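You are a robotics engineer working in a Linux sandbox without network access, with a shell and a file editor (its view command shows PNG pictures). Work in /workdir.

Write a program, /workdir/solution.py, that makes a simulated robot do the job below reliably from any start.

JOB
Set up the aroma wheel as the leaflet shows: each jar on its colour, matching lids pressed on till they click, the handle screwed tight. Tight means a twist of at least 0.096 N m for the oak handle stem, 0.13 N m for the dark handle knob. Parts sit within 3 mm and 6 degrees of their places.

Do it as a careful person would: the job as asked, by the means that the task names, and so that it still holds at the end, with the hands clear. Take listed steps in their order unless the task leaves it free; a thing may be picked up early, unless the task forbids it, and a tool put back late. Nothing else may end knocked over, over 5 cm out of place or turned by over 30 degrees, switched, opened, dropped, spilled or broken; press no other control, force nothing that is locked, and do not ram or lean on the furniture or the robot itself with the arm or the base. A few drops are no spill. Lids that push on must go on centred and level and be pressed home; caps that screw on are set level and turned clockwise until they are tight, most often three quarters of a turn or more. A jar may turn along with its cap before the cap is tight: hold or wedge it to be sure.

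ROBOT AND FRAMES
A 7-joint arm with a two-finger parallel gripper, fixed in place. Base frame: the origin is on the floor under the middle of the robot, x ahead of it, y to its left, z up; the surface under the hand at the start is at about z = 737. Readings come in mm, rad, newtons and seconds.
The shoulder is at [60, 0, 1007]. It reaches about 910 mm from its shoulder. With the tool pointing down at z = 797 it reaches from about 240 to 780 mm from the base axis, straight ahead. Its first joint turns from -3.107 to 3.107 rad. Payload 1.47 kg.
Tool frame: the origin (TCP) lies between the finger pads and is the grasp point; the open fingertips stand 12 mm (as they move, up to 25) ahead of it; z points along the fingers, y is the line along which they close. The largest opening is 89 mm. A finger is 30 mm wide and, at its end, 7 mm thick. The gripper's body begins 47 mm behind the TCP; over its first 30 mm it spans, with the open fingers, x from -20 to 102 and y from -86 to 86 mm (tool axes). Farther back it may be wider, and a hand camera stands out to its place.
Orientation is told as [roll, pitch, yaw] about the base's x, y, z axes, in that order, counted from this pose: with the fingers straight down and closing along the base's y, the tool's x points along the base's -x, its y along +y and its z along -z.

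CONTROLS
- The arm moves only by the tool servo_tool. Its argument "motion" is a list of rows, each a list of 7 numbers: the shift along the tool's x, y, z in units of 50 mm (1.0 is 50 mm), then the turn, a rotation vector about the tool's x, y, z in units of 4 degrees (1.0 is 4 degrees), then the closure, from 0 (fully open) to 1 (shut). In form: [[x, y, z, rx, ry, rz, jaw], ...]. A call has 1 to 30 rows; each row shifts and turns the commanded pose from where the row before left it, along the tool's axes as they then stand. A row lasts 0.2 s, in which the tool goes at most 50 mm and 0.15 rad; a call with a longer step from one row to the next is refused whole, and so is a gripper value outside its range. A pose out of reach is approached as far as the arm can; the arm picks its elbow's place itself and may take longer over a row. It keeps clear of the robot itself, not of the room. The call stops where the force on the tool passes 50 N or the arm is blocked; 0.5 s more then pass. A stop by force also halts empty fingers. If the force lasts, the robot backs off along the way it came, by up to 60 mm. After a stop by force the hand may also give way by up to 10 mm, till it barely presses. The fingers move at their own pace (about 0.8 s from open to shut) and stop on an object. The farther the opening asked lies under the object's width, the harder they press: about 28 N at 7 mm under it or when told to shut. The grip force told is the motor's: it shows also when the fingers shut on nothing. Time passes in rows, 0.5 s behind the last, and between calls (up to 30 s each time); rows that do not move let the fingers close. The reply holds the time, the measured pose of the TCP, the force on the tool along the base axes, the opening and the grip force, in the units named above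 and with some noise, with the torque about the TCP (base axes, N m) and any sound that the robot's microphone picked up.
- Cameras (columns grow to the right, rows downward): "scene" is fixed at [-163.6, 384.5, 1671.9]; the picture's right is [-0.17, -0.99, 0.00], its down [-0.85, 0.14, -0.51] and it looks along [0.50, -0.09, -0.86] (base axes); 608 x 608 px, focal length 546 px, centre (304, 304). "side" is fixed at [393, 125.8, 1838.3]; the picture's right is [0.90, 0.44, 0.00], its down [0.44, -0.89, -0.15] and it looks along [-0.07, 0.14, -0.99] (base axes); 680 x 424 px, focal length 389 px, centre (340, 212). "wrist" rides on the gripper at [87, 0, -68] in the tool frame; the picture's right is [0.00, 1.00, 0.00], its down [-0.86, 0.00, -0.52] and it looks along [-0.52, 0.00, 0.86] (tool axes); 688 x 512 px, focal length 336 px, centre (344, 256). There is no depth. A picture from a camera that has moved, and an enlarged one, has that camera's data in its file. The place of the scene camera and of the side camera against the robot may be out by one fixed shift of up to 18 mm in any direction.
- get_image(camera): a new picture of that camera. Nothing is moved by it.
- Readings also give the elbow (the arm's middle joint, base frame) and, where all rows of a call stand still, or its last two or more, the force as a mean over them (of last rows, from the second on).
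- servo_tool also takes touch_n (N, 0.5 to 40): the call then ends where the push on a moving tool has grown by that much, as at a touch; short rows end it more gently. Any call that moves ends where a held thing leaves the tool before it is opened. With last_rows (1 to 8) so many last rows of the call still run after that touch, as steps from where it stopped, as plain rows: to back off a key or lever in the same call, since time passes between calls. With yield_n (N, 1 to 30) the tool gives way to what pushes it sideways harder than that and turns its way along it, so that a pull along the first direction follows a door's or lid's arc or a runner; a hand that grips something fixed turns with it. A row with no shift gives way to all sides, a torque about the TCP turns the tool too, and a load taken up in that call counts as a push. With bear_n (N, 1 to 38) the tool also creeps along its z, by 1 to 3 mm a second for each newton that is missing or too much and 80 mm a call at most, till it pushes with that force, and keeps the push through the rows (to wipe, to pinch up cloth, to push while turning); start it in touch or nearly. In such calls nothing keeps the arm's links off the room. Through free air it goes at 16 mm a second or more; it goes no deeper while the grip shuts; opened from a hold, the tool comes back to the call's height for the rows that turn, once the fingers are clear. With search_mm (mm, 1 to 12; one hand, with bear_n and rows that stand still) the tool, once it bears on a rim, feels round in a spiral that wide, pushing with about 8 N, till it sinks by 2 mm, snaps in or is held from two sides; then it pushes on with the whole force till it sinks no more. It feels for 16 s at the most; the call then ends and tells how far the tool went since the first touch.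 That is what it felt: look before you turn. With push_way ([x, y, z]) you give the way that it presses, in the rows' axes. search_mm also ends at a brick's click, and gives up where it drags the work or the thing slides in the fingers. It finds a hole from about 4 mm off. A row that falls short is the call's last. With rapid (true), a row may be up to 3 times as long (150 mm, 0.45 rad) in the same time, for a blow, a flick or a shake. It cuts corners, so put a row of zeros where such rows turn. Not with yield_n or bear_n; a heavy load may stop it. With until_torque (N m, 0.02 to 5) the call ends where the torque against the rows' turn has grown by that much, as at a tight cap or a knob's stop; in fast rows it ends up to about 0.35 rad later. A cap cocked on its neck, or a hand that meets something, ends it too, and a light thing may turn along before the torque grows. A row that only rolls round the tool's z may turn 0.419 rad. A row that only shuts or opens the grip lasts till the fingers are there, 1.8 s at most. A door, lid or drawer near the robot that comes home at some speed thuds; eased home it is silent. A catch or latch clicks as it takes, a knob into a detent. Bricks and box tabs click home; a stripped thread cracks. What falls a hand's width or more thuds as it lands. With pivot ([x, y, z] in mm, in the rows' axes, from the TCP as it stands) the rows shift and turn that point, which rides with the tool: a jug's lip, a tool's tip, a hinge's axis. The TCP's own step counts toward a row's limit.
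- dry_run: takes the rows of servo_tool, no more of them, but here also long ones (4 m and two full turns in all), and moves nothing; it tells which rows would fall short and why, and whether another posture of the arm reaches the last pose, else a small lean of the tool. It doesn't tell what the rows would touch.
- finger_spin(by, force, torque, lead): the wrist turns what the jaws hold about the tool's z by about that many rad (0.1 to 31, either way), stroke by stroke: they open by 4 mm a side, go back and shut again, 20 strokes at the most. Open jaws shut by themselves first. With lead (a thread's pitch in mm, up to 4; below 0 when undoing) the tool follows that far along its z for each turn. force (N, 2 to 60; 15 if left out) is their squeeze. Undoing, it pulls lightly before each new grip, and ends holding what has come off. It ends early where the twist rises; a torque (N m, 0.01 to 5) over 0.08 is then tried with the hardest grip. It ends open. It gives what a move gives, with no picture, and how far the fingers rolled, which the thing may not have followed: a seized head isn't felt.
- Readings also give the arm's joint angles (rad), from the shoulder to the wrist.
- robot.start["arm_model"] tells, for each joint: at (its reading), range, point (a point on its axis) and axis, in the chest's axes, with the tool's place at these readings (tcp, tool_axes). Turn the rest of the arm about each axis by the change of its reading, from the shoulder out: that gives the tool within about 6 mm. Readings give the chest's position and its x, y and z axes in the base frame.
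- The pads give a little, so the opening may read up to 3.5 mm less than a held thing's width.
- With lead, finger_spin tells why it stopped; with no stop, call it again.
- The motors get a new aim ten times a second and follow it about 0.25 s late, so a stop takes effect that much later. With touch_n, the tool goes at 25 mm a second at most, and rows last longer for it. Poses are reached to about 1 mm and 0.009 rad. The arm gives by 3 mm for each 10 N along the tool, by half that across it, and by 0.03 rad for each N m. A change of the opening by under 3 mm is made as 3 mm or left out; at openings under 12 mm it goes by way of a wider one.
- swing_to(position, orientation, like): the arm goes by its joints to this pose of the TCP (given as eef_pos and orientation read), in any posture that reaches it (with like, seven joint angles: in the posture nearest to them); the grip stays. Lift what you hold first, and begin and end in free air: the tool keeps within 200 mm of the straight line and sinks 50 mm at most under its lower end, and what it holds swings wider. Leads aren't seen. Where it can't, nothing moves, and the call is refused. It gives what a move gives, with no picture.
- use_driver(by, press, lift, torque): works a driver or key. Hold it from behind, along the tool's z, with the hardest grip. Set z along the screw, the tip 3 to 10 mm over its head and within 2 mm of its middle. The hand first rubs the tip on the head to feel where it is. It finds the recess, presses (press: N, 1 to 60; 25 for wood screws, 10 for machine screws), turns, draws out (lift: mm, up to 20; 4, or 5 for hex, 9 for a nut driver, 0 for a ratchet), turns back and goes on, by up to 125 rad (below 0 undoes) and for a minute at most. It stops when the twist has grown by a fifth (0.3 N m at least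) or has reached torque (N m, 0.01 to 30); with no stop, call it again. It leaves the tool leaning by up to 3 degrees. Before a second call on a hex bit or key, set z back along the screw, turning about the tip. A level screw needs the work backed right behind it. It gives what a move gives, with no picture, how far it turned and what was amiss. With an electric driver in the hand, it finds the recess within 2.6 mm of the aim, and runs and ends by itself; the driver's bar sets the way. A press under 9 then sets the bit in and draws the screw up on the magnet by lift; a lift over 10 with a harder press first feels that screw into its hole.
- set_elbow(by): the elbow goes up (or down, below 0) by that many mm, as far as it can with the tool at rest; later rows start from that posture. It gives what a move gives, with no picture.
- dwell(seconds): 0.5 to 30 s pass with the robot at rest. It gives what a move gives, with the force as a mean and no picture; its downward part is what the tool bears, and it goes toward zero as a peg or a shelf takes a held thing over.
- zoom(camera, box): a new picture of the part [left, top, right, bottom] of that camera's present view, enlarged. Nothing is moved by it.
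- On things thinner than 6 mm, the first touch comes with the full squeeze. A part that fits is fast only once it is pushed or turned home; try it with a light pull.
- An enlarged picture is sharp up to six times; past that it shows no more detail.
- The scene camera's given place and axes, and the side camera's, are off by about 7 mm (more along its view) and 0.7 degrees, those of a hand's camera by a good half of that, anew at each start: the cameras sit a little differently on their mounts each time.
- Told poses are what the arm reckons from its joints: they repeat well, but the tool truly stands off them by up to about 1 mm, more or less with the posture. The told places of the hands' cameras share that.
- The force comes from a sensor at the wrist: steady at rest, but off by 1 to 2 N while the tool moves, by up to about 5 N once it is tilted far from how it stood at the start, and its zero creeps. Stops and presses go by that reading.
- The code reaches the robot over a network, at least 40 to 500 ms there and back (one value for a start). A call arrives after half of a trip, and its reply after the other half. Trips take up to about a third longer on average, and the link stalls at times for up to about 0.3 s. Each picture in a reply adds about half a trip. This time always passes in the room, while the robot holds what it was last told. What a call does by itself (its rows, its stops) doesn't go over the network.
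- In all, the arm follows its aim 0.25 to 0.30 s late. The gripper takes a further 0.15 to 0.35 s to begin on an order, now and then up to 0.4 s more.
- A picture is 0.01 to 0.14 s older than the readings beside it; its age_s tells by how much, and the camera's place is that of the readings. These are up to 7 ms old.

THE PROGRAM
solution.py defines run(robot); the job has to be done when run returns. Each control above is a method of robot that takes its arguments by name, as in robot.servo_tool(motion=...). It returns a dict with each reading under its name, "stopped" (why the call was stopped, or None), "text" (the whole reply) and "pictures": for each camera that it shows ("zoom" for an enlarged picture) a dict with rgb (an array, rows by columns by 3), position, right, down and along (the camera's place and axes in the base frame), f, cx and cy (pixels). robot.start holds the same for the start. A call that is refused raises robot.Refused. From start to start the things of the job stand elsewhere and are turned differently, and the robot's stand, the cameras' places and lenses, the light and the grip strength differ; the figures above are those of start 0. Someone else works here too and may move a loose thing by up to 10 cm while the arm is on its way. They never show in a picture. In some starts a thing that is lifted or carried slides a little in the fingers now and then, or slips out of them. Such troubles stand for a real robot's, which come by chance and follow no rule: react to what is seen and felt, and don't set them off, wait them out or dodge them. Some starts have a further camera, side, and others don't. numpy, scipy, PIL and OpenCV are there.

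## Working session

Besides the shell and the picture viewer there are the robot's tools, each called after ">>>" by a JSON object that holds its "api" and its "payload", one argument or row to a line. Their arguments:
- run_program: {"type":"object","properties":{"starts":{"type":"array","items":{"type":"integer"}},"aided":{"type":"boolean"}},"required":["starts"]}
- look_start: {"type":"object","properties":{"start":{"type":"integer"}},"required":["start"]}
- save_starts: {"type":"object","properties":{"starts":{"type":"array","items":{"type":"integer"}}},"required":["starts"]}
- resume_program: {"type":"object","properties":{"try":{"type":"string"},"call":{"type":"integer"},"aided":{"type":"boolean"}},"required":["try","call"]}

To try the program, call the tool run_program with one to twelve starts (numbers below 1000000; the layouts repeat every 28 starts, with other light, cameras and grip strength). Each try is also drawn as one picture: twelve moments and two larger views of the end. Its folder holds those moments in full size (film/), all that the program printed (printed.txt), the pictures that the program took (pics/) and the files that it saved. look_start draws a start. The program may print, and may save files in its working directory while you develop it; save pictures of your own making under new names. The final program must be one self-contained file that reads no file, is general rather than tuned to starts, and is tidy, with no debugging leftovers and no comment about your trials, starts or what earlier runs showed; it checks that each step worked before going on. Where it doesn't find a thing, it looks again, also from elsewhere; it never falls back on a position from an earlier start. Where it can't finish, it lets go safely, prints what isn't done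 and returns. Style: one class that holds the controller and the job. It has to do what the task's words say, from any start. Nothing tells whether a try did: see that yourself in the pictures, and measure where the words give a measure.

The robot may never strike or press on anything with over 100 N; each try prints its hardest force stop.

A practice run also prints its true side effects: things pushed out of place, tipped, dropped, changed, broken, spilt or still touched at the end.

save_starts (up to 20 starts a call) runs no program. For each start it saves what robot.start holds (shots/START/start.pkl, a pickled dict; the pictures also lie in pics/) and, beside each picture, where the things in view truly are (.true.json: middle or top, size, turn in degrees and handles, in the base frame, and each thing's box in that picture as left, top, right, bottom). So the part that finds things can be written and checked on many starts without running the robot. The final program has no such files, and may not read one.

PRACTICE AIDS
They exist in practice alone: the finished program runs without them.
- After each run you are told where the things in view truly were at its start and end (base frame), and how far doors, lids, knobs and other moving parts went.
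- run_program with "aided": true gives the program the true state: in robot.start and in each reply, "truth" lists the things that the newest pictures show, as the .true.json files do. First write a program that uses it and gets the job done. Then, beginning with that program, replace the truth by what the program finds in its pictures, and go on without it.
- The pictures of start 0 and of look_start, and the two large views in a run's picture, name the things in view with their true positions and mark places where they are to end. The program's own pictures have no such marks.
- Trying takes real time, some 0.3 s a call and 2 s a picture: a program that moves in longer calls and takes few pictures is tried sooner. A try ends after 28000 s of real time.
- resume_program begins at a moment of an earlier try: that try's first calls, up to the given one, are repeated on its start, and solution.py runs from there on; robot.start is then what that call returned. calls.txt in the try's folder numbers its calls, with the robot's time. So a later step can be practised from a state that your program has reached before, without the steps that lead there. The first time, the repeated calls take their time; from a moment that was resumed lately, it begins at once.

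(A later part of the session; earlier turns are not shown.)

```bash
cd /workdir && cat dev/p4_plan.py
```

```text
    # ------------------------------------------------------------------ keeping track

    def loose_parts(self):
        return [part for part in self.parts if not part.fitted and (self.held is None or part is not self.held.part)]

    def sweep(self, offset=0.0):
        """Wide views all along the table: a far row, a near one, and two along its near edge."""
        self.ask_opening(NARROW_OPENING)
        ahead = bearing(self.hub - SHOULDER) + offset
        way = -1 if bearing(self.position - SHOULDER) > ahead else 1
        return ([self.look_over(ahead + way * side, 610) for side in (-0.8, -0.4, 0.0, 0.4, 0.8)]
                + [self.look_over(ahead + way * side, 440) for side in (0.6, 0.0, -0.6)]
                + [self.look_at(self.on_table(ahead + way * side, 380), ahead - way * side * 4, 0.25, 400)
                   for side in (-0.3, 0.3)])

    def is_gone(self, part, views):
        """Whether views from above show that a part is no longer at its place on the table."""
        if part.foot is None or self.is_on_wheel(part.kind, part.foot, part.axis):
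            return False
        views = [view for view in views if unit(view.origin - part.foot)[2] > 0.65
                 and self.in_sight(view, part.kind, part.foot, part.axis) == 1]
        return bool(views) and self.likeness(part, views, part.foot[None], part.axis)[0] < 0.3

    def take_stock(self, views, searches=(), known=None, least=0.0):
        """Carries out the searches (part, centre, reach) and finds the parts that are no longer in place.

        Those that show most plainly are noted first, so that they are not taken for others.
        """
        searches = list(searches) + [(part, part.foot, 160) for part in self.loose_parts()
                                     if part is not known and self.is_gone(part, views)]
        sightings = [(self.sight(part, views, *area), part, area) for part, *area in searches]
        for (merit, foot, axis), part, area in sorted(sightings, key=lambda sighting: -sighting[0][0]):
            if merit and not self.is_vacant(middle_of(part.kind, foot, axis), part):
                merit, foot, axis = self.sight(part, views, *area)
            if len(searches) < 9 or merit < 1.4 or part.kind == "stem": self.say("stock", part.name, "%.2f %.2f" % (part.score, part.agree), part.foot, foot, axis)  # DEBUG
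            if merit > least:
                part.foot, part.axis = foot, axis

    def survey(self):
        """Finds the wheel, calibrates the hand camera on it, and finds the leaflet and the parts."""
        self.ask_opening(FULL_OPENING)
        self.find_wheel()
        top, outward = self.hub + UP * WHEEL_HEIGHT, bearing(self.hub - SHOULDER)
        near_views = [self.look_at(top, outward + side, lean, 235)
                      for side, lean in ((1.6, 0.0), (0.8, 0.4), (0.0, 0.0), (-1.6, 0.0))]
        wide_views = self.sweep()
        if not self.calibrate(near_views, wide_views[:-2]):
            self.camera_error, self.table = np.zeros(6), NOMINAL_TABLE
            raise RuntimeError("the pictures of the wheel do not agree")
        self.learn_wood(near_views)
        self.learn_wheel(near_views)
        self.find_leaflet(wide_views)
        self.find_bounds(wide_views)
        self.take_stock(wide_views, [(part, self.hub, 640) for part in self.parts])
        places = [part.foot for part in self.parts if part.foot is not None]
        places += list(self.hub + level(np.arange(12) * np.pi / 6) * WHEEL_RADIUS)
        self.work_area = cv2.convexHull(np.array([place[:2] for place in places], dtype=np.float32))

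    def look_for(self, part):
        """Looks for a part that is not where it was thought to be: round the hand, on the wheel, all over the table.

        A faint sighting counts only after a first round has brought no plain one.
        """
        centre = self.position
        self.ask_opening(NARROW_OPENING)
        radius = np.clip(span(centre - SHOULDER), 400, 640)
        views = [self.look_over(bearing(centre - SHOULDER) + side, radius) for side in (-0.2, 0.2)]
        self.take_stock(views, [(part, centre, 300)], least=PLAIN_MERIT)
        for offset, least in ((0.2, PLAIN_MERIT), (-0.2, 1.2), (0.0, 0.0)):
            if part.foot is not None:
                return
            self.look_for_wheel()
            self.find_on_wheel(part, [self.look_beside(self.hub, aside + 100 * offset, short)
                                      for aside, short in WHEEL_VIEWPOINTS], max(least, 1.35))
            if part.foot is None:
                alike = [other for other in self.loose_parts() if other.foot is None or other.colour == part.colour]
                for other in alike:
                    other.foot = None
                self.take_stock(self.sweep(offset), [(other, self.hub, 700) for other in alike], least=least)
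        if part.foot is None:
            raise LookupError(f"the {part.name} is nowhere to be seen")

    def inspect(self, part):
        """Looks closely at a part on the table, from two sides and from above."""
        middle = middle_of(part.kind, part.foot, part.axis)
        surround = middle + level(np.arange(8) * np.pi / 4) * height_of(part.kind) * 0.6
        self.ask_opening(NARROW_OPENING)
        self.settle(part, [self.magnify(self.look_beside(middle, *offset), surround)
                           for offset in ((-190, 170), (190, 170), (0, 30))])

    def seat(self, colour):
        """The middle of that colour's ring, on the wheel's face."""
        angle = self.wheel_yaw + (SECTORS.index(colour) + 0.5) * np.pi / 4
        return self.hub + level(angle) * SEAT_CIRCLE + UP * WHEEL_HEIGHT

    def home(self, part):
        """Where the part's foot belongs."""
        if part.kind in HANDLE_LEVELS:
            return self.hub + UP * HANDLE_LEVELS[part.kind]
        return self.seat(part.colour) + UP * (LID_LEVEL if part.kind == "lid" else 0)

    def track_wheel(self, view, pose=None):
        """Refits the wheel to what the view shows of its print. Tells whether it was about where expected."""
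        pose = np.r_[self.hub + UP * WHEEL_HEIGHT, self.wheel_yaw] if pose is None else pose
        view = SimpleNamespace(**{**vars(view), "clear": self.clear_of_parts(view)})
        expected = self.sample(view.clear, self.project(view, self.wheel_print(pose)[0][None])).sum()
        pose, agreeing = self.fit_wheel(view, pose, (8, 5, 3, 2))
        self.wheel_quality = (agreeing, int(expected))  # DEBUG
        if agreeing < max(50, 0.5 * expected):
            return False
        self.hub, self.wheel_yaw = np.r_[pose[:2], self.table], pose[3]
        for part in self.parts:
            if part.fitted:
                part.foot = self.home(part)
        return True

    def look_for_wheel(self):
        for side in (0.0, 0.25, -0.25):
            view = self.look_at(self.hub, bearing(self.hub - SHOULDER) + side, 0.4, 380)
            _, middle, yaw = self.spot_wheel([view], self.hub, 280, 2.0)
            if self.track_wheel(view, np.r_[middle, yaw]):
                return
        raise RuntimeError("the wheel was lost from sight")

    def is_holding(self):
        return self.held is not None and self.reply["finger_force"] > 5 and self.opening > 3

    def held_pose(self):
        """The held part's foot and axis in the base frame."""
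        return self.position + self.axes @ self.held.foot, self.axes @ self.held.axis

    def view_of_held(self, view):
        close = self.magnify(view, self.outline(self.held.part.kind, *self.held_pose(), view.origin)[0])
        close.clear[:] = 1
        return close

    def track_held(self, view):
        """Measures how the held part has slid and swung in the fingers; a big change has to show plainly."""
        if not self.is_holding():
            raise RuntimeError(f"the {self.held.part.name} is not in the fingers")
        kind, (foot, axis) = self.held.part.kind, self.held_pose()
        close, hinge = [self.view_of_held(view)], self.axes[:, 1]
        slides = np.arange(0, min(31, height_of(kind)), 6)

        def merit(fit):
            return fit[2] - abs(fit[0][2] - foot[2]) / 200 - min(0.12, np.linalg.norm(fit[1] - axis) * 5)

        best = max((self.fit_part(close, kind, foot - UP * slide, axis, [UP, hinge * 0.4]) for slide in slides), key=merit)
        if best[2] < 0.5:
            centred = foot + hinge * (hinge @ (best[0] - foot))
            pads = centred + axis * (axis @ (self.position + self.axes[:, 2] * 15 - foot))
            swung = [self.fit_part(close, kind, pads + spin @ (centred - pads) - UP * slide, spin @ axis, UP, hinge, pads)
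                     for spin in turn(hinge * np.arange(-0.4, 0.5, 0.2)[:, None]) for slide in slides]
            best = max([best] + swung, key=merit)
        self.say("held", kind, self.axes.T @ (best[0] - foot), "%.1f %.2f" % (np.degrees(turn_between(axis, best[1]) @ hinge), best[2]))  # DEBUG
        if best[2] > 0.42:
            self.held.foot, self.held.axis = self.axes.T @ (best[0] - self.position), self.axes.T @ best[1]

    # ------------------------------------------------------------------ planning

    def moving_points(self, opening):
        """Points on the hand and on what it holds, also once that has slid, in the tool frame."""
        points = [hand_points(round(opening))]
        if self.held:
            kind, foot, axis = self.held.part.kind, self.held.foot, self.held.axis
            points += [self.body_points(kind, foot - axis * slide, axis) for slide in (0, min(12, height_of(kind) / 4))]
        return np.vstack(points)

    def room(self, points, ignore=None):
        """How far each point is from the wheel, the leaflet and the parts."""
        bodies = [(self.seat(colour), UP, SEAT_RADIUS, SEAT_HEIGHT) for colour in SECTORS]
        bodies += [(part.foot + part.axis * piece[0][1], part.axis, max(piece)[0], piece[-1][1] - piece[0][1])
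                   for part in self.parts if part.foot is not None and part is not ignore
                   for piece in SHAPES[part.kind]]
        low, high = points.min(axis=0) - 130, points.max(axis=0) + 130
        gaps = [cylinder_distance(points, *body) for body in bodies if (low < body[0]).all() and (body[0] < high).all()]
        gaps += [cylinder_distance(points, self.hub, UP, WHEEL_RADIUS, WHEEL_HEIGHT), self.leaflet_distance(points)]
        return np.min(gaps, axis=0)

    def clearance(self, position, axes, opening, part):
        """The least room round the hand and forearm at work on a part; below zero where the pose cannot be taken."""
        arm, local = posture(position, axes), hand_points(round(opening))
        links = [arm.flange, arm.wrist] + [arm.wrist - arm.forearm * length for length in (70, 140)]
        points = np.vstack([position + local @ axes.T, links])
        if not (arm.easy and posture(position + UP * 70, axes).easy) or points[:, 2].min() < self.table - 3:
            return -100.0
        margins = np.r_[np.where(local[:, 2] < -30, 3.0, 0.0), np.full(len(links), LINK_RADIUS)]
        over_table = (points[:, 2] - self.table - margins)[margins > 0]
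        lifts = (0, 25, 50, 75) if span(position - self.hub) < WHEEL_RADIUS else (0,)
        room = min((self.room(points + UP * lift, part) - margins).min() for lift in lifts)
        return min(room, over_table.min(), self.wall_room(position, axes))

    @staticmethod
    def standing_grasp(part, heading, lean, shift):
        """The tool pose that takes a standing part by its wall; leaning fingers take a low one at their corners."""
        axes, base = hand_axes(heading, lean), part.foot + part.axis * height_of(part.kind) * (part.axis[2] < 0)
        aside = shift or (-10 * np.tan(lean) if height_of(part.kind) > 40 else min(11.0, 35 * lean))
        height = max(GRIP_LEVELS[part.kind], min(2.0, GRIP_LEVELS[part.kind]) + (15 - aside) * np.sin(lean))
        return base + UP * height - axes @ [-aside, 0, tip_ahead(2 * radius_of(part.kind))], axes

    def standing_grasps(self, part):
        """Each (merit, pose, opening) for a standing part; leaning or off centre only where that is called for."""
        outward, width = bearing(part.foot - SHOULDER), 2 * radius_of(part.kind)
        options, most_room, leans = [], 0.0, (0.0, 0.2, 0.35, 0.5, 0.65, 0.8, 0.95)
        for shift, lean in product((0.0, 11.0, -11.0), leans):
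            for roll in np.arange(-2.7, 2.71, 0.15):
                pose = self.standing_grasp(part, outward + roll, lean, shift)
                for gap in (18, 9):
                    room = min(self.clearance(*pose, width + gap, part), gap / 2 + 1)
                    most_room = max(most_room, room)
                    if room > 0.5:
                        options.append((room - abs(roll) * 0.8 - lean * 4 - abs(shift) / 4, pose, width + gap))
            if most_room > 3.5 and (part.axis[2] > 0 or lean == leans[-1]):
                break
        return options

    @staticmethod
    def lying_grasp(part, axes, depth=12.0):
        """The tool position that takes a lying part, by its wall or its ends, with the tips clear of what it lies on."""
        width, middle = breadth(part.kind, part.axis, axes[:, 1]), middle_of(part.kind, part.foot, part.axis)
        by_ends = abs(part.axis @ axes[:, 1]) > 0.7
        centre = middle if by_ends else part.foot + part.axis * LYING_GRIP_LEVELS[part.kind]
        centre = centre + axes[:, 0] * 11 * axes[2, 0]
        tips = centre + np.array([(x, y, 0) for x in (-16, 16) for y in (-width / 2 - 13, width / 2 + 13)]) @ axes.T
        floor = middle[2] - breadth(part.kind, part.axis, UP) / 2
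        depth = min(depth, (tips[:, 2].min() - floor - 1.8) / -axes[2, 2])
        if part.axis @ axes[:, 2] < -0.5:
            centre = centre - part.axis * min(0.0, ((tips + axes[:, 2] * depth - part.foot) @ part.axis).min())
        return centre + axes[:, 2] * (depth - tip_ahead(width)) if depth > 2 else None

    def lying_grasps(self, part):
        """Each (merit, pose, opening) for a lying part, best pitched toward its top and not swayed round its axis."""
        ways = [(0.0, sway) for sway in np.radians([0, 10, -10, 18, -18])]
        if height_of(part.kind) < FULL_OPENING - 20:
            ways.append((np.pi / 2, 0.0))
        options = []
        for (skew, sway), pitch, roll in product(ways, np.radians(np.arange(-55, 66, 10)), (0.0, np.pi)):
            axes = turn(part.axis * sway) @ hand_axes(bearing(-part.axis) + skew, pitch) @ turn(UP * roll)
            awkward = abs(pitch) + 1 if skew else abs(pitch - 0.75) + 2 * abs(sway)
            for depth, gap in ((12.0, 14), (3.0, 9)):
                position, opening = self.lying_grasp(part, axes, depth), breadth(part.kind, part.axis, axes[:, 1]) + gap
                room = -np.inf if position is None else self.clearance(position, axes, opening, part)
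                if room > 1:
                    options.append((min(room, 10) + 2 * depth - 10 * awkward, (position, axes), opening))
                    break
        return options

    def free_spots(self, near):
        """Places on the table, among where the parts were laid out, with the most room first."""
        cells = self.grid(self.hub, 460, 20.0).reshape(-1, 3)
        radii = span(cells - SHOULDER)
        inside = np.array([cv2.pointPolygonTest(self.work_area, tuple(cell[:2]), True) > 20 for cell in cells])
        cells = cells[inside & (radii > 330) & (radii < 660)]
        room = self.room(cells + UP * 10)
        toward_mast = np.maximum(0, bearing((cells - SHOULDER).T) - MAST_BEARING / 2)
        order = np.argsort(span(cells - near) / 15 + 150 * toward_mast - np.minimum(room, 85))
        spots = []
        for cell in cells[order[room[order] > 35]]:
            if all(span(cell - spot) > 45 for spot in spots):
                spots.append(cell)
        return spots[:10]

    @staticmethod
    def pose_for(hold, foot, axis, heading):
        """The tool pose, turned least from pointing down with that heading, that puts a held part so."""
        axes = hand_axes(heading)
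        axes = turn(turn_between(axes @ hold.axis, axis)) @ axes
        return foot - axes @ hold.foot, axes

    @staticmethod
    def hold_of(part, position, axes):
        return SimpleNamespace(part=part, foot=axes.T @ (part.foot - position), axis=axes.T @ part.axis)

    def can_be_raised(self, laid, part):
        """Whether the part, once laid down so, leaves room for the pitched grasp that stands it up."""
        poses = [hand_axes(bearing(-laid.axis), np.radians(45)) @ turn(UP * roll) for roll in (0.0, np.pi)]
        poses = [(self.lying_grasp(laid, axes), axes) for axes in poses]
        return any(position is not None and self.clearance(position, axes, 2 * radius_of(part.kind) + 14, part) > 5
                   for position, axes in poses)

    def plan_set_down(self, hold, spots, attitude):
        """The tool pose that puts a part, so held, on one of the spots: upright (1), lying (0) or upside down (-1)."""
        kind, best = hold.part.kind, (-np.inf, None)
        for rank, spot in enumerate(spots):
            outward = bearing(spot - SHOULDER)
            for heading in outward + np.arange(-3.0, 3.1, 0.3):
                axis = UP * attitude if attitude else level(bearing(hand_axes(heading) @ hold.axis))
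                if abs(axis @ level(outward)) > 0.4:
                    continue
                foot = spot + (UP * breadth(kind, axis, UP) - axis * height_of(kind)) / 2
                position, axes = self.pose_for(hold, foot, axis, heading)
                room = min(self.clearance(position, axes, breadth(kind, axis, axes[:, 1]) + 20, hold.part),
                           self.room(foot + axis * height_of(kind) * [[0], [1]], hold.part).min() - radius_of(kind))
                merit = min(room, 20) - rank - abs(posture(position, axes).roll)
                if room > 4 and merit > best[0] and not attitude:
                    merit -= 0 if self.can_be_raised(SimpleNamespace(kind=kind, foot=foot, axis=axis), hold.part) else 25
                if room > 4 and merit > best[0]:
                    best = (merit, (position, axes))
            if best[0] > 16 - rank:
                break
        return best[1]

    def plan_grasp(self, part):
        """The best pose and opening to take a part, if possible such that it can be put down more upright."""
        options = self.standing_grasps(part) if stands(part.axis) else self.lying_grasps(part)
        if not options:
            return None
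        options.sort(key=lambda option: -option[0])
        attitude = round(part.axis[2])
        if attitude < 1:
            spots, tried = self.free_spots(part.foot), set()
            for _, pose, opening in options:
                hold = self.hold_of(part, *pose)
                way = tuple(hold.axis.round(2))
                if way not in tried and self.plan_set_down(hold, spots, attitude + 1):
                    return pose, opening
                tried.add(way)
        return options[0][1:]
```

```bash
cd /workdir && cat dev/p5_job.py dev/p1_motion.py
```

```text
    # ------------------------------------------------------------------ taking and putting

    def reach_for(self, part, pose, opening):
        """Puts the open fingers round a loose part after a fresh look at it. Tells whether that worked."""
        position, axes = pose
        hold, foot, axis = self.hold_of(part, position, axes), part.foot, part.axis
        self.straighten_arm()
        self.ask_opening(opening)
        above = self.over_things(position, axes)[0][2] - position[2]
        self.arrive(position + UP * above, axes)
        view = self.shoot()
        if not self.is_on_wheel(part.kind, foot, axis) and not self.find_again(part, view):
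            return False
        self.take_stock([view], known=part)
        if span(part.foot - foot) > 10 or part.axis @ axis < 0.98:
            return False
        axes = turn(turn_between(axis, part.axis)) @ axes
        position = part.foot - axes @ hold.foot
        if self.clearance(position, axes, opening, part) < -1:
            return False
        self.move(position + UP * (above - 8), axes)
        if part.kind == "collar" and self.feel(position - UP * 10, axes, 4, step=3):
            if self.position[2] < position[2] + 2.5:
                self.rise(GRIP_LEVELS["collar"])
                return True
        elif not self.feel(position, axes, 6, step=5) or self.position[2] < position[2] + 2.5:
            return True
        part.foot = None
        self.move(position + UP * above, axes)
        return False

    def pick(self, part):
        """Takes a loose part and measures how it sits in the fingers."""
        for _ in range(6):
            self.wary |= part.foot is None or part.axis[2] < 0.97
            if part.foot is None:
                self.look_for(part)
            if self.wary and not self.is_on_wheel(part.kind, part.foot, part.axis):
                self.inspect(part)
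            if part.foot is None:
                continue
            grasp = self.plan_grasp(part)
            if grasp is None:
                self.make_room(part)
            elif self.reach_for(part, *grasp):
                break
        else:
            raise RuntimeError(f"the fingers did not get round the {part.name}")
        closing = self.aim[1][:, 1]
        width = height_of(part.kind) if abs(closing @ part.axis) > 0.7 else 2 * radius_of(part.kind)
        self.grip(width - 10)
        if abs(self.opening + 1 - width) > 3.5:
            self.grip(max(width, self.opening) + 14)
            part.foot = None
            raise RuntimeError(f"the fingers missed the {part.name}")
        part.foot = part.foot + closing * (closing @ (self.position - middle_of(part.kind, part.foot, part.axis)))
        self.held = self.hold_of(part, self.position, self.axes)
        foot, axis, agreement = self.fit_resting(self.view_of_held(self.shoot()), part.kind, part.foot, part.axis)
        self.say("gripped", part.name, self.axes.T @ (foot - part.foot), "%.2f" % agreement)  # DEBUG
        if agreement > 0.5:
            part.foot, part.axis = foot, axis
        self.held, part.foot = self.hold_of(part, self.position, self.axes), None

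    def make_room(self, part):
        """Moves the nearest loose part, or a jar from the wheel, away from a part that the fingers cannot get round."""
        others = [other for other in self.parts
                  if other is not part and other.foot is not None and (not other.fitted or "jar" in other.kind)]
        for other in sorted(others, key=lambda other: span(other.foot - part.foot)):
            if span(other.foot - part.foot) < (75 if other.fitted else 130) and self.plan_grasp(other):
                other.fitted = False
                self.pick(other)
                self.set_down()
                if self.is_on_wheel(part.kind, part.foot, part.axis):
                    part.foot = None
                return
        part.foot = None
        raise RuntimeError(f"there is no room to take the {part.name}")

    def release(self, gap):
        """Opens by that much and notes where the part is left."""
        part = self.held.part
        part.foot, part.axis = self.held_pose()
        self.held = None
        self.grip(self.opening + gap)

    def set_down(self):
        """Puts the held part on a free spot within easy reach, as upright as the hold allows."""
        part, spots = self.held.part, self.free_spots(self.position)
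        pose = next(filter(None, (self.plan_set_down(self.held, spots, attitude) for attitude in (1, 0, -1))), None)
        if pose is None:
            raise RuntimeError(f"there is no room to set the {part.name} down")
        position, axes = pose
        foot, axis = position + axes @ self.held.foot, axes @ self.held.axis
        self.arrive(position + UP * 50, axes)
        view = self.shoot()
        self.take_stock([view])
        if self.room(self.body_points(part.kind, foot, axis)).min() < 5:
            raise RuntimeError("the spot is no longer free")
        self.track_held(view)
        righted = turn(turn_between(axes @ self.held.axis, axis)) @ axes
        if self.clearance(foot - righted @ self.held.foot, righted, self.opening + 20, part) > 0:
            axes = righted
        position = foot - axes @ self.held.foot
        self.move(position + UP * 20, axes)
        if not self.feel(position - UP * 35, axes, 4):
            raise RuntimeError(f"the {part.name} did not meet the table")
        self.say("set down", round(self.position[2] - position[2], 1), axis)  # DEBUG
        self.release(20)
        part.foot, part.axis = foot, axis
        self.rise(25)

    def hangs_true(self):
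        """Whether the held part hangs straight enough under the hand to be fitted."""
        tilt, offset = (0.07, 3.0) if self.held.part.kind in TIGHT else (0.14, 8.0)
        return self.held.axis[2] < -np.cos(tilt) and span(self.held.foot) < offset

    def take_upright(self, part):
        """Ends holding the part from straight above, by way of the table if it lay or was too far for that."""
        for _ in range(7):
            self.pick(part)
            if self.hangs_true():
                return
            self.set_down()
        raise RuntimeError(f"the {part.name} would not stand")

    # ------------------------------------------------------------------ fitting

    def fitting_heading(self, part):
        """Which way the camera points while the part is put in place: away from the handle where it can."""
        home = self.home(part)
        outward = bearing(home - SHOULDER)
        if part.kind in HANDLE_LEVELS:
            return outward
        return outward + np.clip(wrap(bearing(home - self.hub) - outward), 0.1 - ROLL_LIMIT, ROLL_LIMIT - 0.1)

    def fitting_pose(self, part, height):
        """The tool pose that has the held part that high over its place."""
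        return self.pose_for(self.held, self.home(part) + UP * height, UP, self.fitting_heading(part))

    def pressing_pose(self, part, height):
        """The tool pose that has the nearly shut fingertips that high over the top of the part in its place."""
        top = self.home(part) + UP * height_of(part.kind)
        return top + UP * (tip_ahead(NARROW_OPENING) + height), hand_axes(self.fitting_heading(part))

    def hover(self, pose_over, part, height):
        """Goes over the part's place and measures the wheel from there. Gives the view."""
        for _ in range(3):
            self.arrive(*pose_over(part, height))
            view = self.shoot()
            if self.track_wheel(view):
                return view
            self.look_for_wheel()
        raise RuntimeError("the wheel was lost from sight")

    def insert(self, part):
        """Lowers the held part into its place, feeling round for the way in where it lands on a rim."""
        entry, rest = ENTRY_DEPTHS[part.kind], FASTENING_DEPTHS[part.kind]
        self.track_held(self.hover(self.fitting_pose, part, entry + min(35, height_of(part.kind) + 10)))
        if not self.hangs_true():
            raise RuntimeError(f"the {part.name} has swung in the fingers")
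        for height in (11, 4):
            self.move(*self.fitting_pose(part, entry + height), share=0.7)
        unloaded = self.force[2]
        self.feel(*self.fitting_pose(part, rest - 16), 8)
        self.say("rest", part.name, self.held_pose()[0] - self.home(part) - UP * rest, self.axes.T @ (self.held_pose()[0] - self.home(part)))  # DEBUG
        if self.held_pose()[0][2] - self.home(part)[2] > rest + 2.2:
            self.follow([self.aim] * 3, bear_n=10, search_mm=4)
            self.correct_aim(1.0)
            self.follow([(self.position + UP * max(0.0, self.force[2] - unloaded) / ARM_STIFFNESS, self.axes)])
            self.correct_aim(1.0)
            if self.held_pose()[0][2] - self.home(part)[2] > rest + 3:
                self.track_held(self.shoot())
            self.say("searched", self.held_pose()[0] - self.home(part) - UP * rest)  # DEBUG
        if not (self.clicked or self.is_inserted(part)):
            raise RuntimeError(f"the {part.name} did not go into its place")

    def is_inserted(self, part):
        astray = self.held_pose()[0] - self.home(part) - UP * FASTENING_DEPTHS[part.kind]
        return self.is_holding() and -8 < astray[2] < 3 and span(astray) < 7

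    def spin(self, angle, **options):
        """Turns what is between the fingers along its thread, clockwise above zero. Tells whether it got tight."""
        lead = THREAD_PITCH if angle > 0 else -THREAD_PITCH
        stopped = self.read(self.robot.finger_spin(by=angle, force=20, lead=lead, **options))
        self.correct_aim(1.0)
        if self.opening < 3:
            raise RuntimeError("there is nothing between the fingers")
        self.ask_opening(self.opening - 10 if self.is_holding() else self.opening)
        return "torque asked for" in (stopped or "")

    def screw(self, part):
        """Turns the held part till the twist is well over what counts as tight; undoes it where it binds early."""
        expected = FASTENING_DEPTHS[part.kind] / THREAD_PITCH * 2 * np.pi
        turned, tight = 0.0, False
        while not tight and turned < expected + 10:
            tight = self.spin(13.0, torque=TIGHT[part.kind] * TIGHT_MARGIN)
            turned += max(1.0, self.reply["fingers rolled"])
        self.say("screwed", part.kind, tight, round(turned, 1))  # DEBUG
        if tight and turned > expected / 2:
            self.held = None
            return
        for _ in range(6):
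            self.spin(-13.0)
            if self.is_holding():
                break
        raise RuntimeError(f"the {part.name} did not screw on")

    def press(self, part):
        """Presses on the placed part with the fingertips till it is home, which for a lid is till it clicks."""
        self.move(*self.pressing_pose(part, 20))
        self.ask_opening(NARROW_OPENING if part.kind == "collar" else 0)
        self.hover(self.pressing_pose, part, 30)
        self.move(*self.pressing_pose(part, 16))
        (seated, axes), unloaded = self.pressing_pose(part, 0), self.force
        if not self.feel(seated - UP * 9, axes, 5) or self.position[2] < seated[2] - 4:
            part.foot = None
            raise RuntimeError(f"the {part.name} is not at its place")
        touch, hardest = self.position, HARDEST_PRESS if part.kind == "lid" else 10.0
        self.say("touch", part.kind, touch - seated)  # DEBUG
        for _ in range(14):
            load = self.force - unloaded
            if self.clicked if part.kind == "lid" else self.position[2] < seated[2] + 3:
                self.say("pressed", self.clicked, self.position - seated, load)  # DEBUG
                return
            sideways = (load / 3 + touch - self.position)[:2]
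            step = np.r_[sideways, -min(5.0, (hardest + 5 - load[2]) / 3.3)]
            if load[2] > hardest:
                break
            self.follow(self.line(self.aim, (self.aim[0] + step, axes), 2.5))
        part.foot = self.home(part) + UP * (touch[2] - seated[2])
        raise RuntimeError(f"the {part.name} did not go home")

    # ------------------------------------------------------------------ the job

    def fit(self, part):
        """Takes the part and fastens it in its place; first puts back the jars that had to make room for that."""
        self.take_upright(part)
        lifted_out = [other for other in self.loose_parts() if other.step < part.step]
        if lifted_out:
            self.set_down()
            for other in lifted_out:
                self.fit(other)
            self.take_upright(part)
        self.clicked = False
        if not self.is_inserted(part):
            self.insert(part)
        if part.kind in TIGHT:
            self.screw(part)
        else:
            self.release(9)
            self.press(part)
        part.fitted, part.foot, part.axis = True, self.home(part), UP
        if part.kind == "lid":
            self.parts = [other for other in self.parts if other is not part]
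            next(other for other in self.parts if other.colour == part.colour).kind = "closed jar"
        self.rise(max(0.0, self.pressing_pose(part, 20)[0][2] - self.position[2]))

    def recover(self):
        """Gets the hand empty and clear after a step went wrong."""
        if not self.is_holding():
            self.held = None
        if self.position[2] < self.table + 200:
            self.rise(40)
        if self.held:
            self.set_down()

    def stand_clear(self):
        """Lets go of anything still held, once it rests on something, and takes the hand away."""
        if self.is_holding():
            self.feel(np.r_[self.position[:2], self.table], self.aim[1], 4)
            self.release(20)
        self.travel(*self.rest_pose())
        self.grip(FULL_OPENING)

    def persist(self, step, *arguments):
        """Tries a step till it works, a few times at the most. Tells whether it did."""
        for attempt in range(8):
            try:
                self.wary = attempt > 0
                if attempt or self.held:
                    self.recover()
                step(*arguments)
                return True
            except LookupError as trouble:
                print(f"Giving up: {trouble}")
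                break
            except (RuntimeError, ValueError, cv2.error, self.robot.Refused) as trouble:
                print(f"Trying again: {trouble}")
                if self.hard_stops > 2:
                    break
        return False

    def run(self):
        if self.persist(self.survey):
            for part in self.parts:
                if not self.persist(self.fit, part):
                    break
        self.persist(self.stand_clear)
        missing = [part.name for part in self.parts if not part.fitted]
        print(f"Not fitted: {', '.join(missing)}" if missing else "The aroma wheel is set up.")

    # ------------------------------------------------------------------ moving

    def read(self, reply):
        """Takes in a reply's readings. Tells why the call was stopped, if it was."""
        self.reply = reply
        self.position = np.array(reply["eef_pos"], dtype=float)
        self.axes = Rotation.from_euler("xyz", reply["orientation"]).as_matrix() @ np.diag([-1.0, 1.0, -1.0])
        self.opening = reply["width"]
        self.force = np.array(reply["contact_force"], dtype=float)
        self.clicked |= any(sound in str(reply.get("heard")) for sound in ("snap", "click"))
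        return reply.get("stopped")

    def follow(self, poses, **options):
        """Sends the tool through the poses, one row each. Tells why it was stopped, if it was."""
        for first in range(0, len(poses), 30):
            rows = []
            for position, axes in poses[first:first + 30]:
                shift = self.aim[1].T @ (position - self.aim[0]) / 50
                spin = Rotation.from_matrix(self.aim[1].T @ axes).as_rotvec(degrees=True) / 4
                rows.append(np.r_[shift, spin, self.closure].tolist())
                self.aim = (position, axes)
            stopped = self.read(self.robot.servo_tool(motion=rows, **options))
            if stopped:
                self.correct_aim(1.0)
                return stopped
        return None

    def correct_aim(self, share):
        """Rows count from the commanded pose, which is not told: keeps its estimate near the measured pose."""
        shift, spin = self.position - self.aim[0], Rotation.from_matrix(self.axes @ self.aim[1].T).as_rotvec()
        if np.linalg.norm(shift) > 2 or np.linalg.norm(spin) > 0.02:
            share = 1.0
        self.aim = (self.aim[0] + shift * share, turn(spin * share) @ self.aim[1])

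    @staticmethod
    def line(start, end, step):
        """Poses along the straight line between two poses."""
        spin = Rotation.from_matrix(end[1] @ start[1].T).as_rotvec()
        count = int(max(np.linalg.norm(end[0] - start[0]) / step, np.linalg.norm(spin) / 0.12)) + 1
        return [(start[0] + (end[0] - start[0]) * s, turn(spin * s) @ start[1])
                for s in np.arange(1, count + 1) / count]

    def go_through(self, poses, share=0.3):
        """Follows the poses through free air; goes a little way back along them where the arm meets something."""
        course = [self.aim] + poses
        stopped = self.follow(poses)
        if stopped:
            nearest = np.argmin([np.linalg.norm(position - self.position) + 200 * np.linalg.norm(axes - self.axes)
                                 for position, axes in course])
            if "left the tool" not in stopped:
                self.hard_stops += "robot's body" not in stopped
                back = course[:max(1, nearest)][:-7:-1]
                self.follow(self.line(self.aim, back[0], 20) + back)
            elif self.held is None:
                stopped = self.follow(self.line(self.aim, course[nearest], 20) + course[nearest:])
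        if stopped:
            raise RuntimeError(stopped)
        self.correct_aim(share)

    def move(self, position, axes, share=0.3):
        self.go_through(self.line(self.aim, (position, axes), 20) + [(position, axes)], share)

    def feel(self, position, axes, force, step=2.0):
        """Goes toward the pose till it gets there or meets that force. Tells whether it met it."""
        start = self.aim[0]
        stopped = self.follow(self.line(self.aim, (position, axes), step), touch_n=force)
        if stopped and "as was asked" not in stopped:
            raise RuntimeError(stopped)
        if stopped:
            way = unit(position - start)
            self.aim = (start + way * (way @ (self.position - start)), axes)
        return bool(stopped)

    def rise(self, height):
        self.move(np.r_[self.aim[0][:2], self.position[2] + height], self.aim[1])

    @staticmethod
    def to_polar(position, axes):
        """A pose as bearing, radius and height about the first joint, the tool's lean (2) and the wrist's roll."""
        angle = bearing(position - SHOULDER)
        local = turn(-UP * angle) @ axes
        lean = turn_between(-UP, local[:, 2])
        roll = bearing(turn(-lean) @ local[:, 0])
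        return np.array([angle, span(position - SHOULDER), position[2], lean[0], lean[1], roll])

    @staticmethod
    def from_polar(polar):
        angle, radius, height, lean_x, lean_y, roll = polar
        position = np.r_[SHOULDER[:2], height] + level(angle) * radius
        return position, turn(UP * angle) @ turn([lean_x, lean_y, 0.0]) @ hand_axes(roll)

    def arc(self, start, end):
        """Poses round the robot's base between two poses; the wrist never rolls through its stop."""
        first, last = self.to_polar(*start), self.to_polar(*end)
        wrist = -self.reply["joint angles"][6]
        first[5] = wrist + wrap(first[5] - wrist)
        roll = posture(*end).roll
        if abs(last[5]) > 2:
            last[5] = roll + wrap(last[5] - roll)
        change = last - first
        length = np.linalg.norm([change[0] * max(first[1], last[1]), change[1], change[2]])
        leaning = max(np.linalg.norm(first[3:5]), np.linalg.norm(last[3:5]))
        spin = np.hypot(change[0] + change[5], np.linalg.norm(change[3:5])) + abs(change[0]) * leaning
        count = int(max(length / 40, spin / 0.115)) + 1
        return [self.from_polar(first + change * s) for s in np.arange(1, count + 1) / count]

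    def travel(self, position, axes):
        """Goes up, across as low as the things on the table allow, and down to the pose."""
        goal = (position, axes)
        course = [self.aim] + [self.off_the_walls(*pose) for pose in self.arc(self.aim, goal)]
        heights = maximum_filter1d([self.over_things(*pose)[0][2] for pose in course], 3)
        course = [(np.r_[place[:2], height], turned) for (place, turned), height in zip(course, heights)]
        corners = [self.aim] + course[:1] + course + course[-1:] + [goal]
        self.go_through([pose for leg in zip(corners, corners[1:]) for pose in self.line(*leg, 45)])
        if not self.is_at(goal):
            self.move(*goal)

    def over_things(self, position, axes):
        """The pose, raised till the hand and what it holds are well clear of the things on the table."""
        cloud = position + self.moving_points(max(self.opening, FULL_OPENING * (1 - self.closure))) @ axes.T
        lift = max(0.0, self.table + CRUISE_HEIGHT - cloud[:, 2].min())
        while self.leaflet and self.room(cloud + UP * lift).min() < CRUISE_ROOM:
            lift += 10
        return position + UP * lift, axes

    def arrive(self, position, axes):
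        """Travels to a pose that has to be reached exactly."""
        self.travel(position, axes)
        if not self.is_at((position, axes)):
            raise RuntimeError("the arm did not get to where it was sent")

    def rest_pose(self):
        """A pose high over the table's near side, at about the hand's present bearing."""
        angle = min(bearing(self.position - SHOULDER), MAST_BEARING - 0.7)
        return self.off_the_walls(*self.from_polar([angle, 430, self.table + 330, 0, 0, 0]))

    def straighten_arm(self):
        """Brings the elbow back into the arm's upright plane once it has wandered to one side."""
        if abs(self.reply["joint angles"][2]) > 0.45:
            position, axes = self.rest_pose()
            if self.position[2] < self.table + 200 or span(self.position - position) > 250:
                self.travel(position, axes)
            angle = float(bearing(position - SHOULDER))
            with suppress(self.robot.Refused):
                self.read(self.robot.swing_to(position=position.tolist(), orientation=[0.0, 0.0, wrap(angle + np.pi)],
                                              like=[angle, *REST_JOINTS]))
            self.correct_aim(1.0)

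    def is_at(self, pose):
        return (np.linalg.norm(self.position - pose[0]) < 4
                and Rotation.from_matrix(self.axes.T @ pose[1]).magnitude() < 0.03)

    def ask_opening(self, opening):
        """Sets the opening that the fingers take during the next move."""
        self.closure = float(np.clip(1 - opening / FULL_OPENING, 0, 1))

    def grip(self, opening):
        self.ask_opening(opening)
        self.follow([self.aim])
```

```bash
cd /workdir && grep -n '# stock\|blue' runs/020_start103/trace.txt | cut -c1-220 | head -70
```

```text
37:  # stock oak stem 0.68 0.83 None [247.58 629.46 749.13] [-0.11 -0.99  0.  ]
337:  # settle blue jar [414.73 105.89 786.83] [ 0.  0. -1.] | 1.45/0.66[ 0.  0. -1.] 1.12/0.64[-0.55 -0.84  0.  ] 1.11/0.57[0.36 0.93 0.  ] 
340:  # find blue jar True 1.00 0.40 [414.73 105.89 786.83] [ 0.  0. -1.]  [1. 0.]
345:  # PRINT Trying again: the fingers missed the blue jar
353:  # stock blue jar 0.89 0.71 None [419.5  114.72 786.83] [ 0.  0. -1.]
364:  # settle blue jar [419.88 113.85 786.83] [ 0.  0. -1.] | 1.48/0.68[ 0.  0. -1.] 1.03/0.58[ 0.6 -0.8  0. ] 1.02/0.55[-0.36 -0.93  0.  ] 
367:  # find blue jar True 1.00 0.39 [419.88 113.85 786.83] [ 0.  0. -1.]  [1. 0.]
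373:  # gripped blue jar [-3.1  -1.51 -3.2 ] 0.43
383:  # stock blue jar 0.90 0.78 None [436.55 139.05 786.83] [ 0.  0. -1.]
394:  # settle blue jar [438.05 137.18 786.83] [ 0.  0. -1.] | 1.32/0.69[ 0.  0. -1.] 1.17/0.66[1.   0.02 0.  ] 1.17/0.64[ 0.84 -0.54  0.  ] 
397:  # find blue jar True 1.00 0.43 [438.05 137.18 786.83] [ 0.  0. -1.]  [1. 0.]
403:  # gripped blue jar [ 2.98 -2.62  3.05] 0.32
425:  # settle blue jar [556.3  196.13 752.83] [-0.06  1.    0.  ] | 1.16/0.48[-0.06  1.    0.  ] 1.13/0.61[ 0.  0. -1.] 0.97/0.46[1.   0.09 0.  ] 
428:  # find blue jar True 0.00 0.00 [556.3  196.13 752.83] [-0.06  1.    0.  ]  [0.78 0.13]
434:  # gripped blue jar [-1.17  2.76  0.82] 0.39
456:  # settle blue jar [558.37 219.08 786.83] [ 0.  0. -1.] | 1.29/0.74[ 0.  0. -1.] 1.14/0.57[0.43 0.9  0.  ] 1.11/0.56[ 0.96 -0.29  0.  ] 
459:  # find blue jar True 0.98 0.41 [558.37 219.08 786.83] [ 0.  0. -1.]  [1. 0.]
464:  # PRINT Trying again: the fingers missed the blue jar
470:  # stock blue jar 0.85 0.69 None [560.55 227.4  786.83] [ 0.  0. -1.]
481:  # settle blue jar [558.8  226.03 786.83] [ 0.  0. -1.] | 1.33/0.75[ 0.  0. -1.] 1.15/0.57[ 0.96 -0.29  0.  ] 1.13/0.57[0.23 0.97 0.  ] 
484:  # find blue jar True 1.00 0.39 [558.8  226.03 786.83] [ 0.  0. -1.]  [1. 0.]
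489:  # PRINT Trying again: the fingers missed the blue jar
497:  # stock blue jar 0.84 0.70 None [560.58 234.93 786.83] [ 0.  0. -1.]
508:  # settle blue jar [561.08 234.05 786.83] [ 0.  0. -1.] | 1.35/0.78[ 0.  0. -1.] 1.15/0.58[ 0.92 -0.38  0.  ] 1.13/0.56[0.5  0.87 0.  ] 
511:  # find blue jar True 1.00 0.40 [561.08 234.05 786.83] [ 0.  0. -1.]  [1. 0.]
516:  # PRINT Trying again: the fingers missed the blue jar
522:  # stock blue jar 0.87 0.70 None [565.45 240.53 786.83] [ 0.  0. -1.]
533:  # settle blue jar [562.08 242.65 786.83] [ 0.  0. -1.] | 1.30/0.77[ 0.  0. -1.] 1.16/0.57[0.37 0.93 0.  ] 1.13/0.58[ 0.96 -0.27  0.  ] 
536:  # find blue jar True 0.99 0.40 [562.08 242.65 786.83] [ 0.  0. -1.]  [1. 0.]
542:  # gripped blue jar [-0.71 -4.   -0.74] 0.34
550:  # stock blue jar 0.86 0.67 None [573.27 250.82 786.83] [ 0.  0. -1.]
561:  # settle blue jar [573.77 249.57 786.83] [ 0.  0. -1.] | 1.35/0.77[ 0.  0. -1.] 1.16/0.57[ 0.96 -0.29  0.  ] 1.15/0.57[0.26 0.96 0.  ] 
564:  # find blue jar True 0.98 0.39 [573.77 249.57 786.83] [ 0.  0. -1.]  [1. 0.]
570:  # gripped blue jar [ 0.38 -1.53  0.4 ] 0.37
592:  # settle blue jar [577.95 210.87 786.83] [ 0.  0. -1.] | 1.18/0.65[ 0.  0. -1.] 1.15/0.47[-0.05  1.    0.  ] 1.00/0.47[0.99 0.11 0.  ] 
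595:  # find blue jar True 0.68 0.25 [577.95 210.87 786.83] [ 0.  0. -1.]  [0.57 0.42]
600:  # PRINT Trying again: the fingers missed the blue jar
606:  # stock blue jar 0.82 0.52 None [576.5  201.3  786.83] [ 0.  0. -1.]
620:  # onwheel blue jar None 0.27 0.49 None [ 0.  0. -1.]
644:  # stock blue jar 0.98 0.72 None [143.35 448.24 736.83] [0. 0. 1.]
645:  # stock blue lid 0.78 0.64 None [575.48 205.11 736.83] [0. 0. 1.]
656:  # settle blue jar [143.73 448.74 736.83] [0. 0. 1.] | 2.41/1.00[0. 0. 1.] 1.83/0.89[ 0.  0. -1.] 1.26/0.62[-0.76  0.65  0.  ] 
659:  # find blue jar True 1.00 0.58 [143.48 448.99 736.83]   [0.77 0.  ]
665:  # gripped blue jar [-0.27 -0.08  0.  ] 0.70
674:  # rest blue jar [-0.12 -0.01  0.75] [ 0.1  -0.06 -0.75]
941:  # stock blue lid 1.00 0.83 None [575.18 197.14 753.83] [0.06 1.   0.  ]
952:  # settle blue lid [575.53 197.25 753.83] [-0.03  1.    0.  ] | 2.85/1.00[-0.03  1.    0.  ] 2.76/1.00[ 0.03 -1.    0.  ] 1.43/0.78[-0.53  0.85  0.  ] [np.float64(-0.59), 0.39]
955:  # find blue lid True 1.00 0.75 [574.55 197.13 753.83] [0.03 1.   0.  ] [np.float64(0.85), 0.04] [1. 0.]
961:  # gripped blue lid [ 0.94  0.3  -0.65] 0.59
984:  # settle blue lid [577.85 221.2  736.83] [0. 0. 1.] | 2.53/1.00[0. 0. 1.] 1.36/0.66[-0.3  -0.95  0.  ] 1.35/0.63[ 0.89 -0.45  0.  ] [np.float64(0.77), 0.01, np.float64(0.76), 0.01, np.float64(1.0), 0.01]
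987:  # find blue lid True 1.00 0.77 [577.97 221.07 736.83]  [np.float64(0.86), 0.01] [1. 0.]
993:  # gripped blue lid [0. 0. 0.] 0.80
1002:  # rest blue lid [0.07 0.39 0.63] [ 0.12  0.38 -2.13]
```

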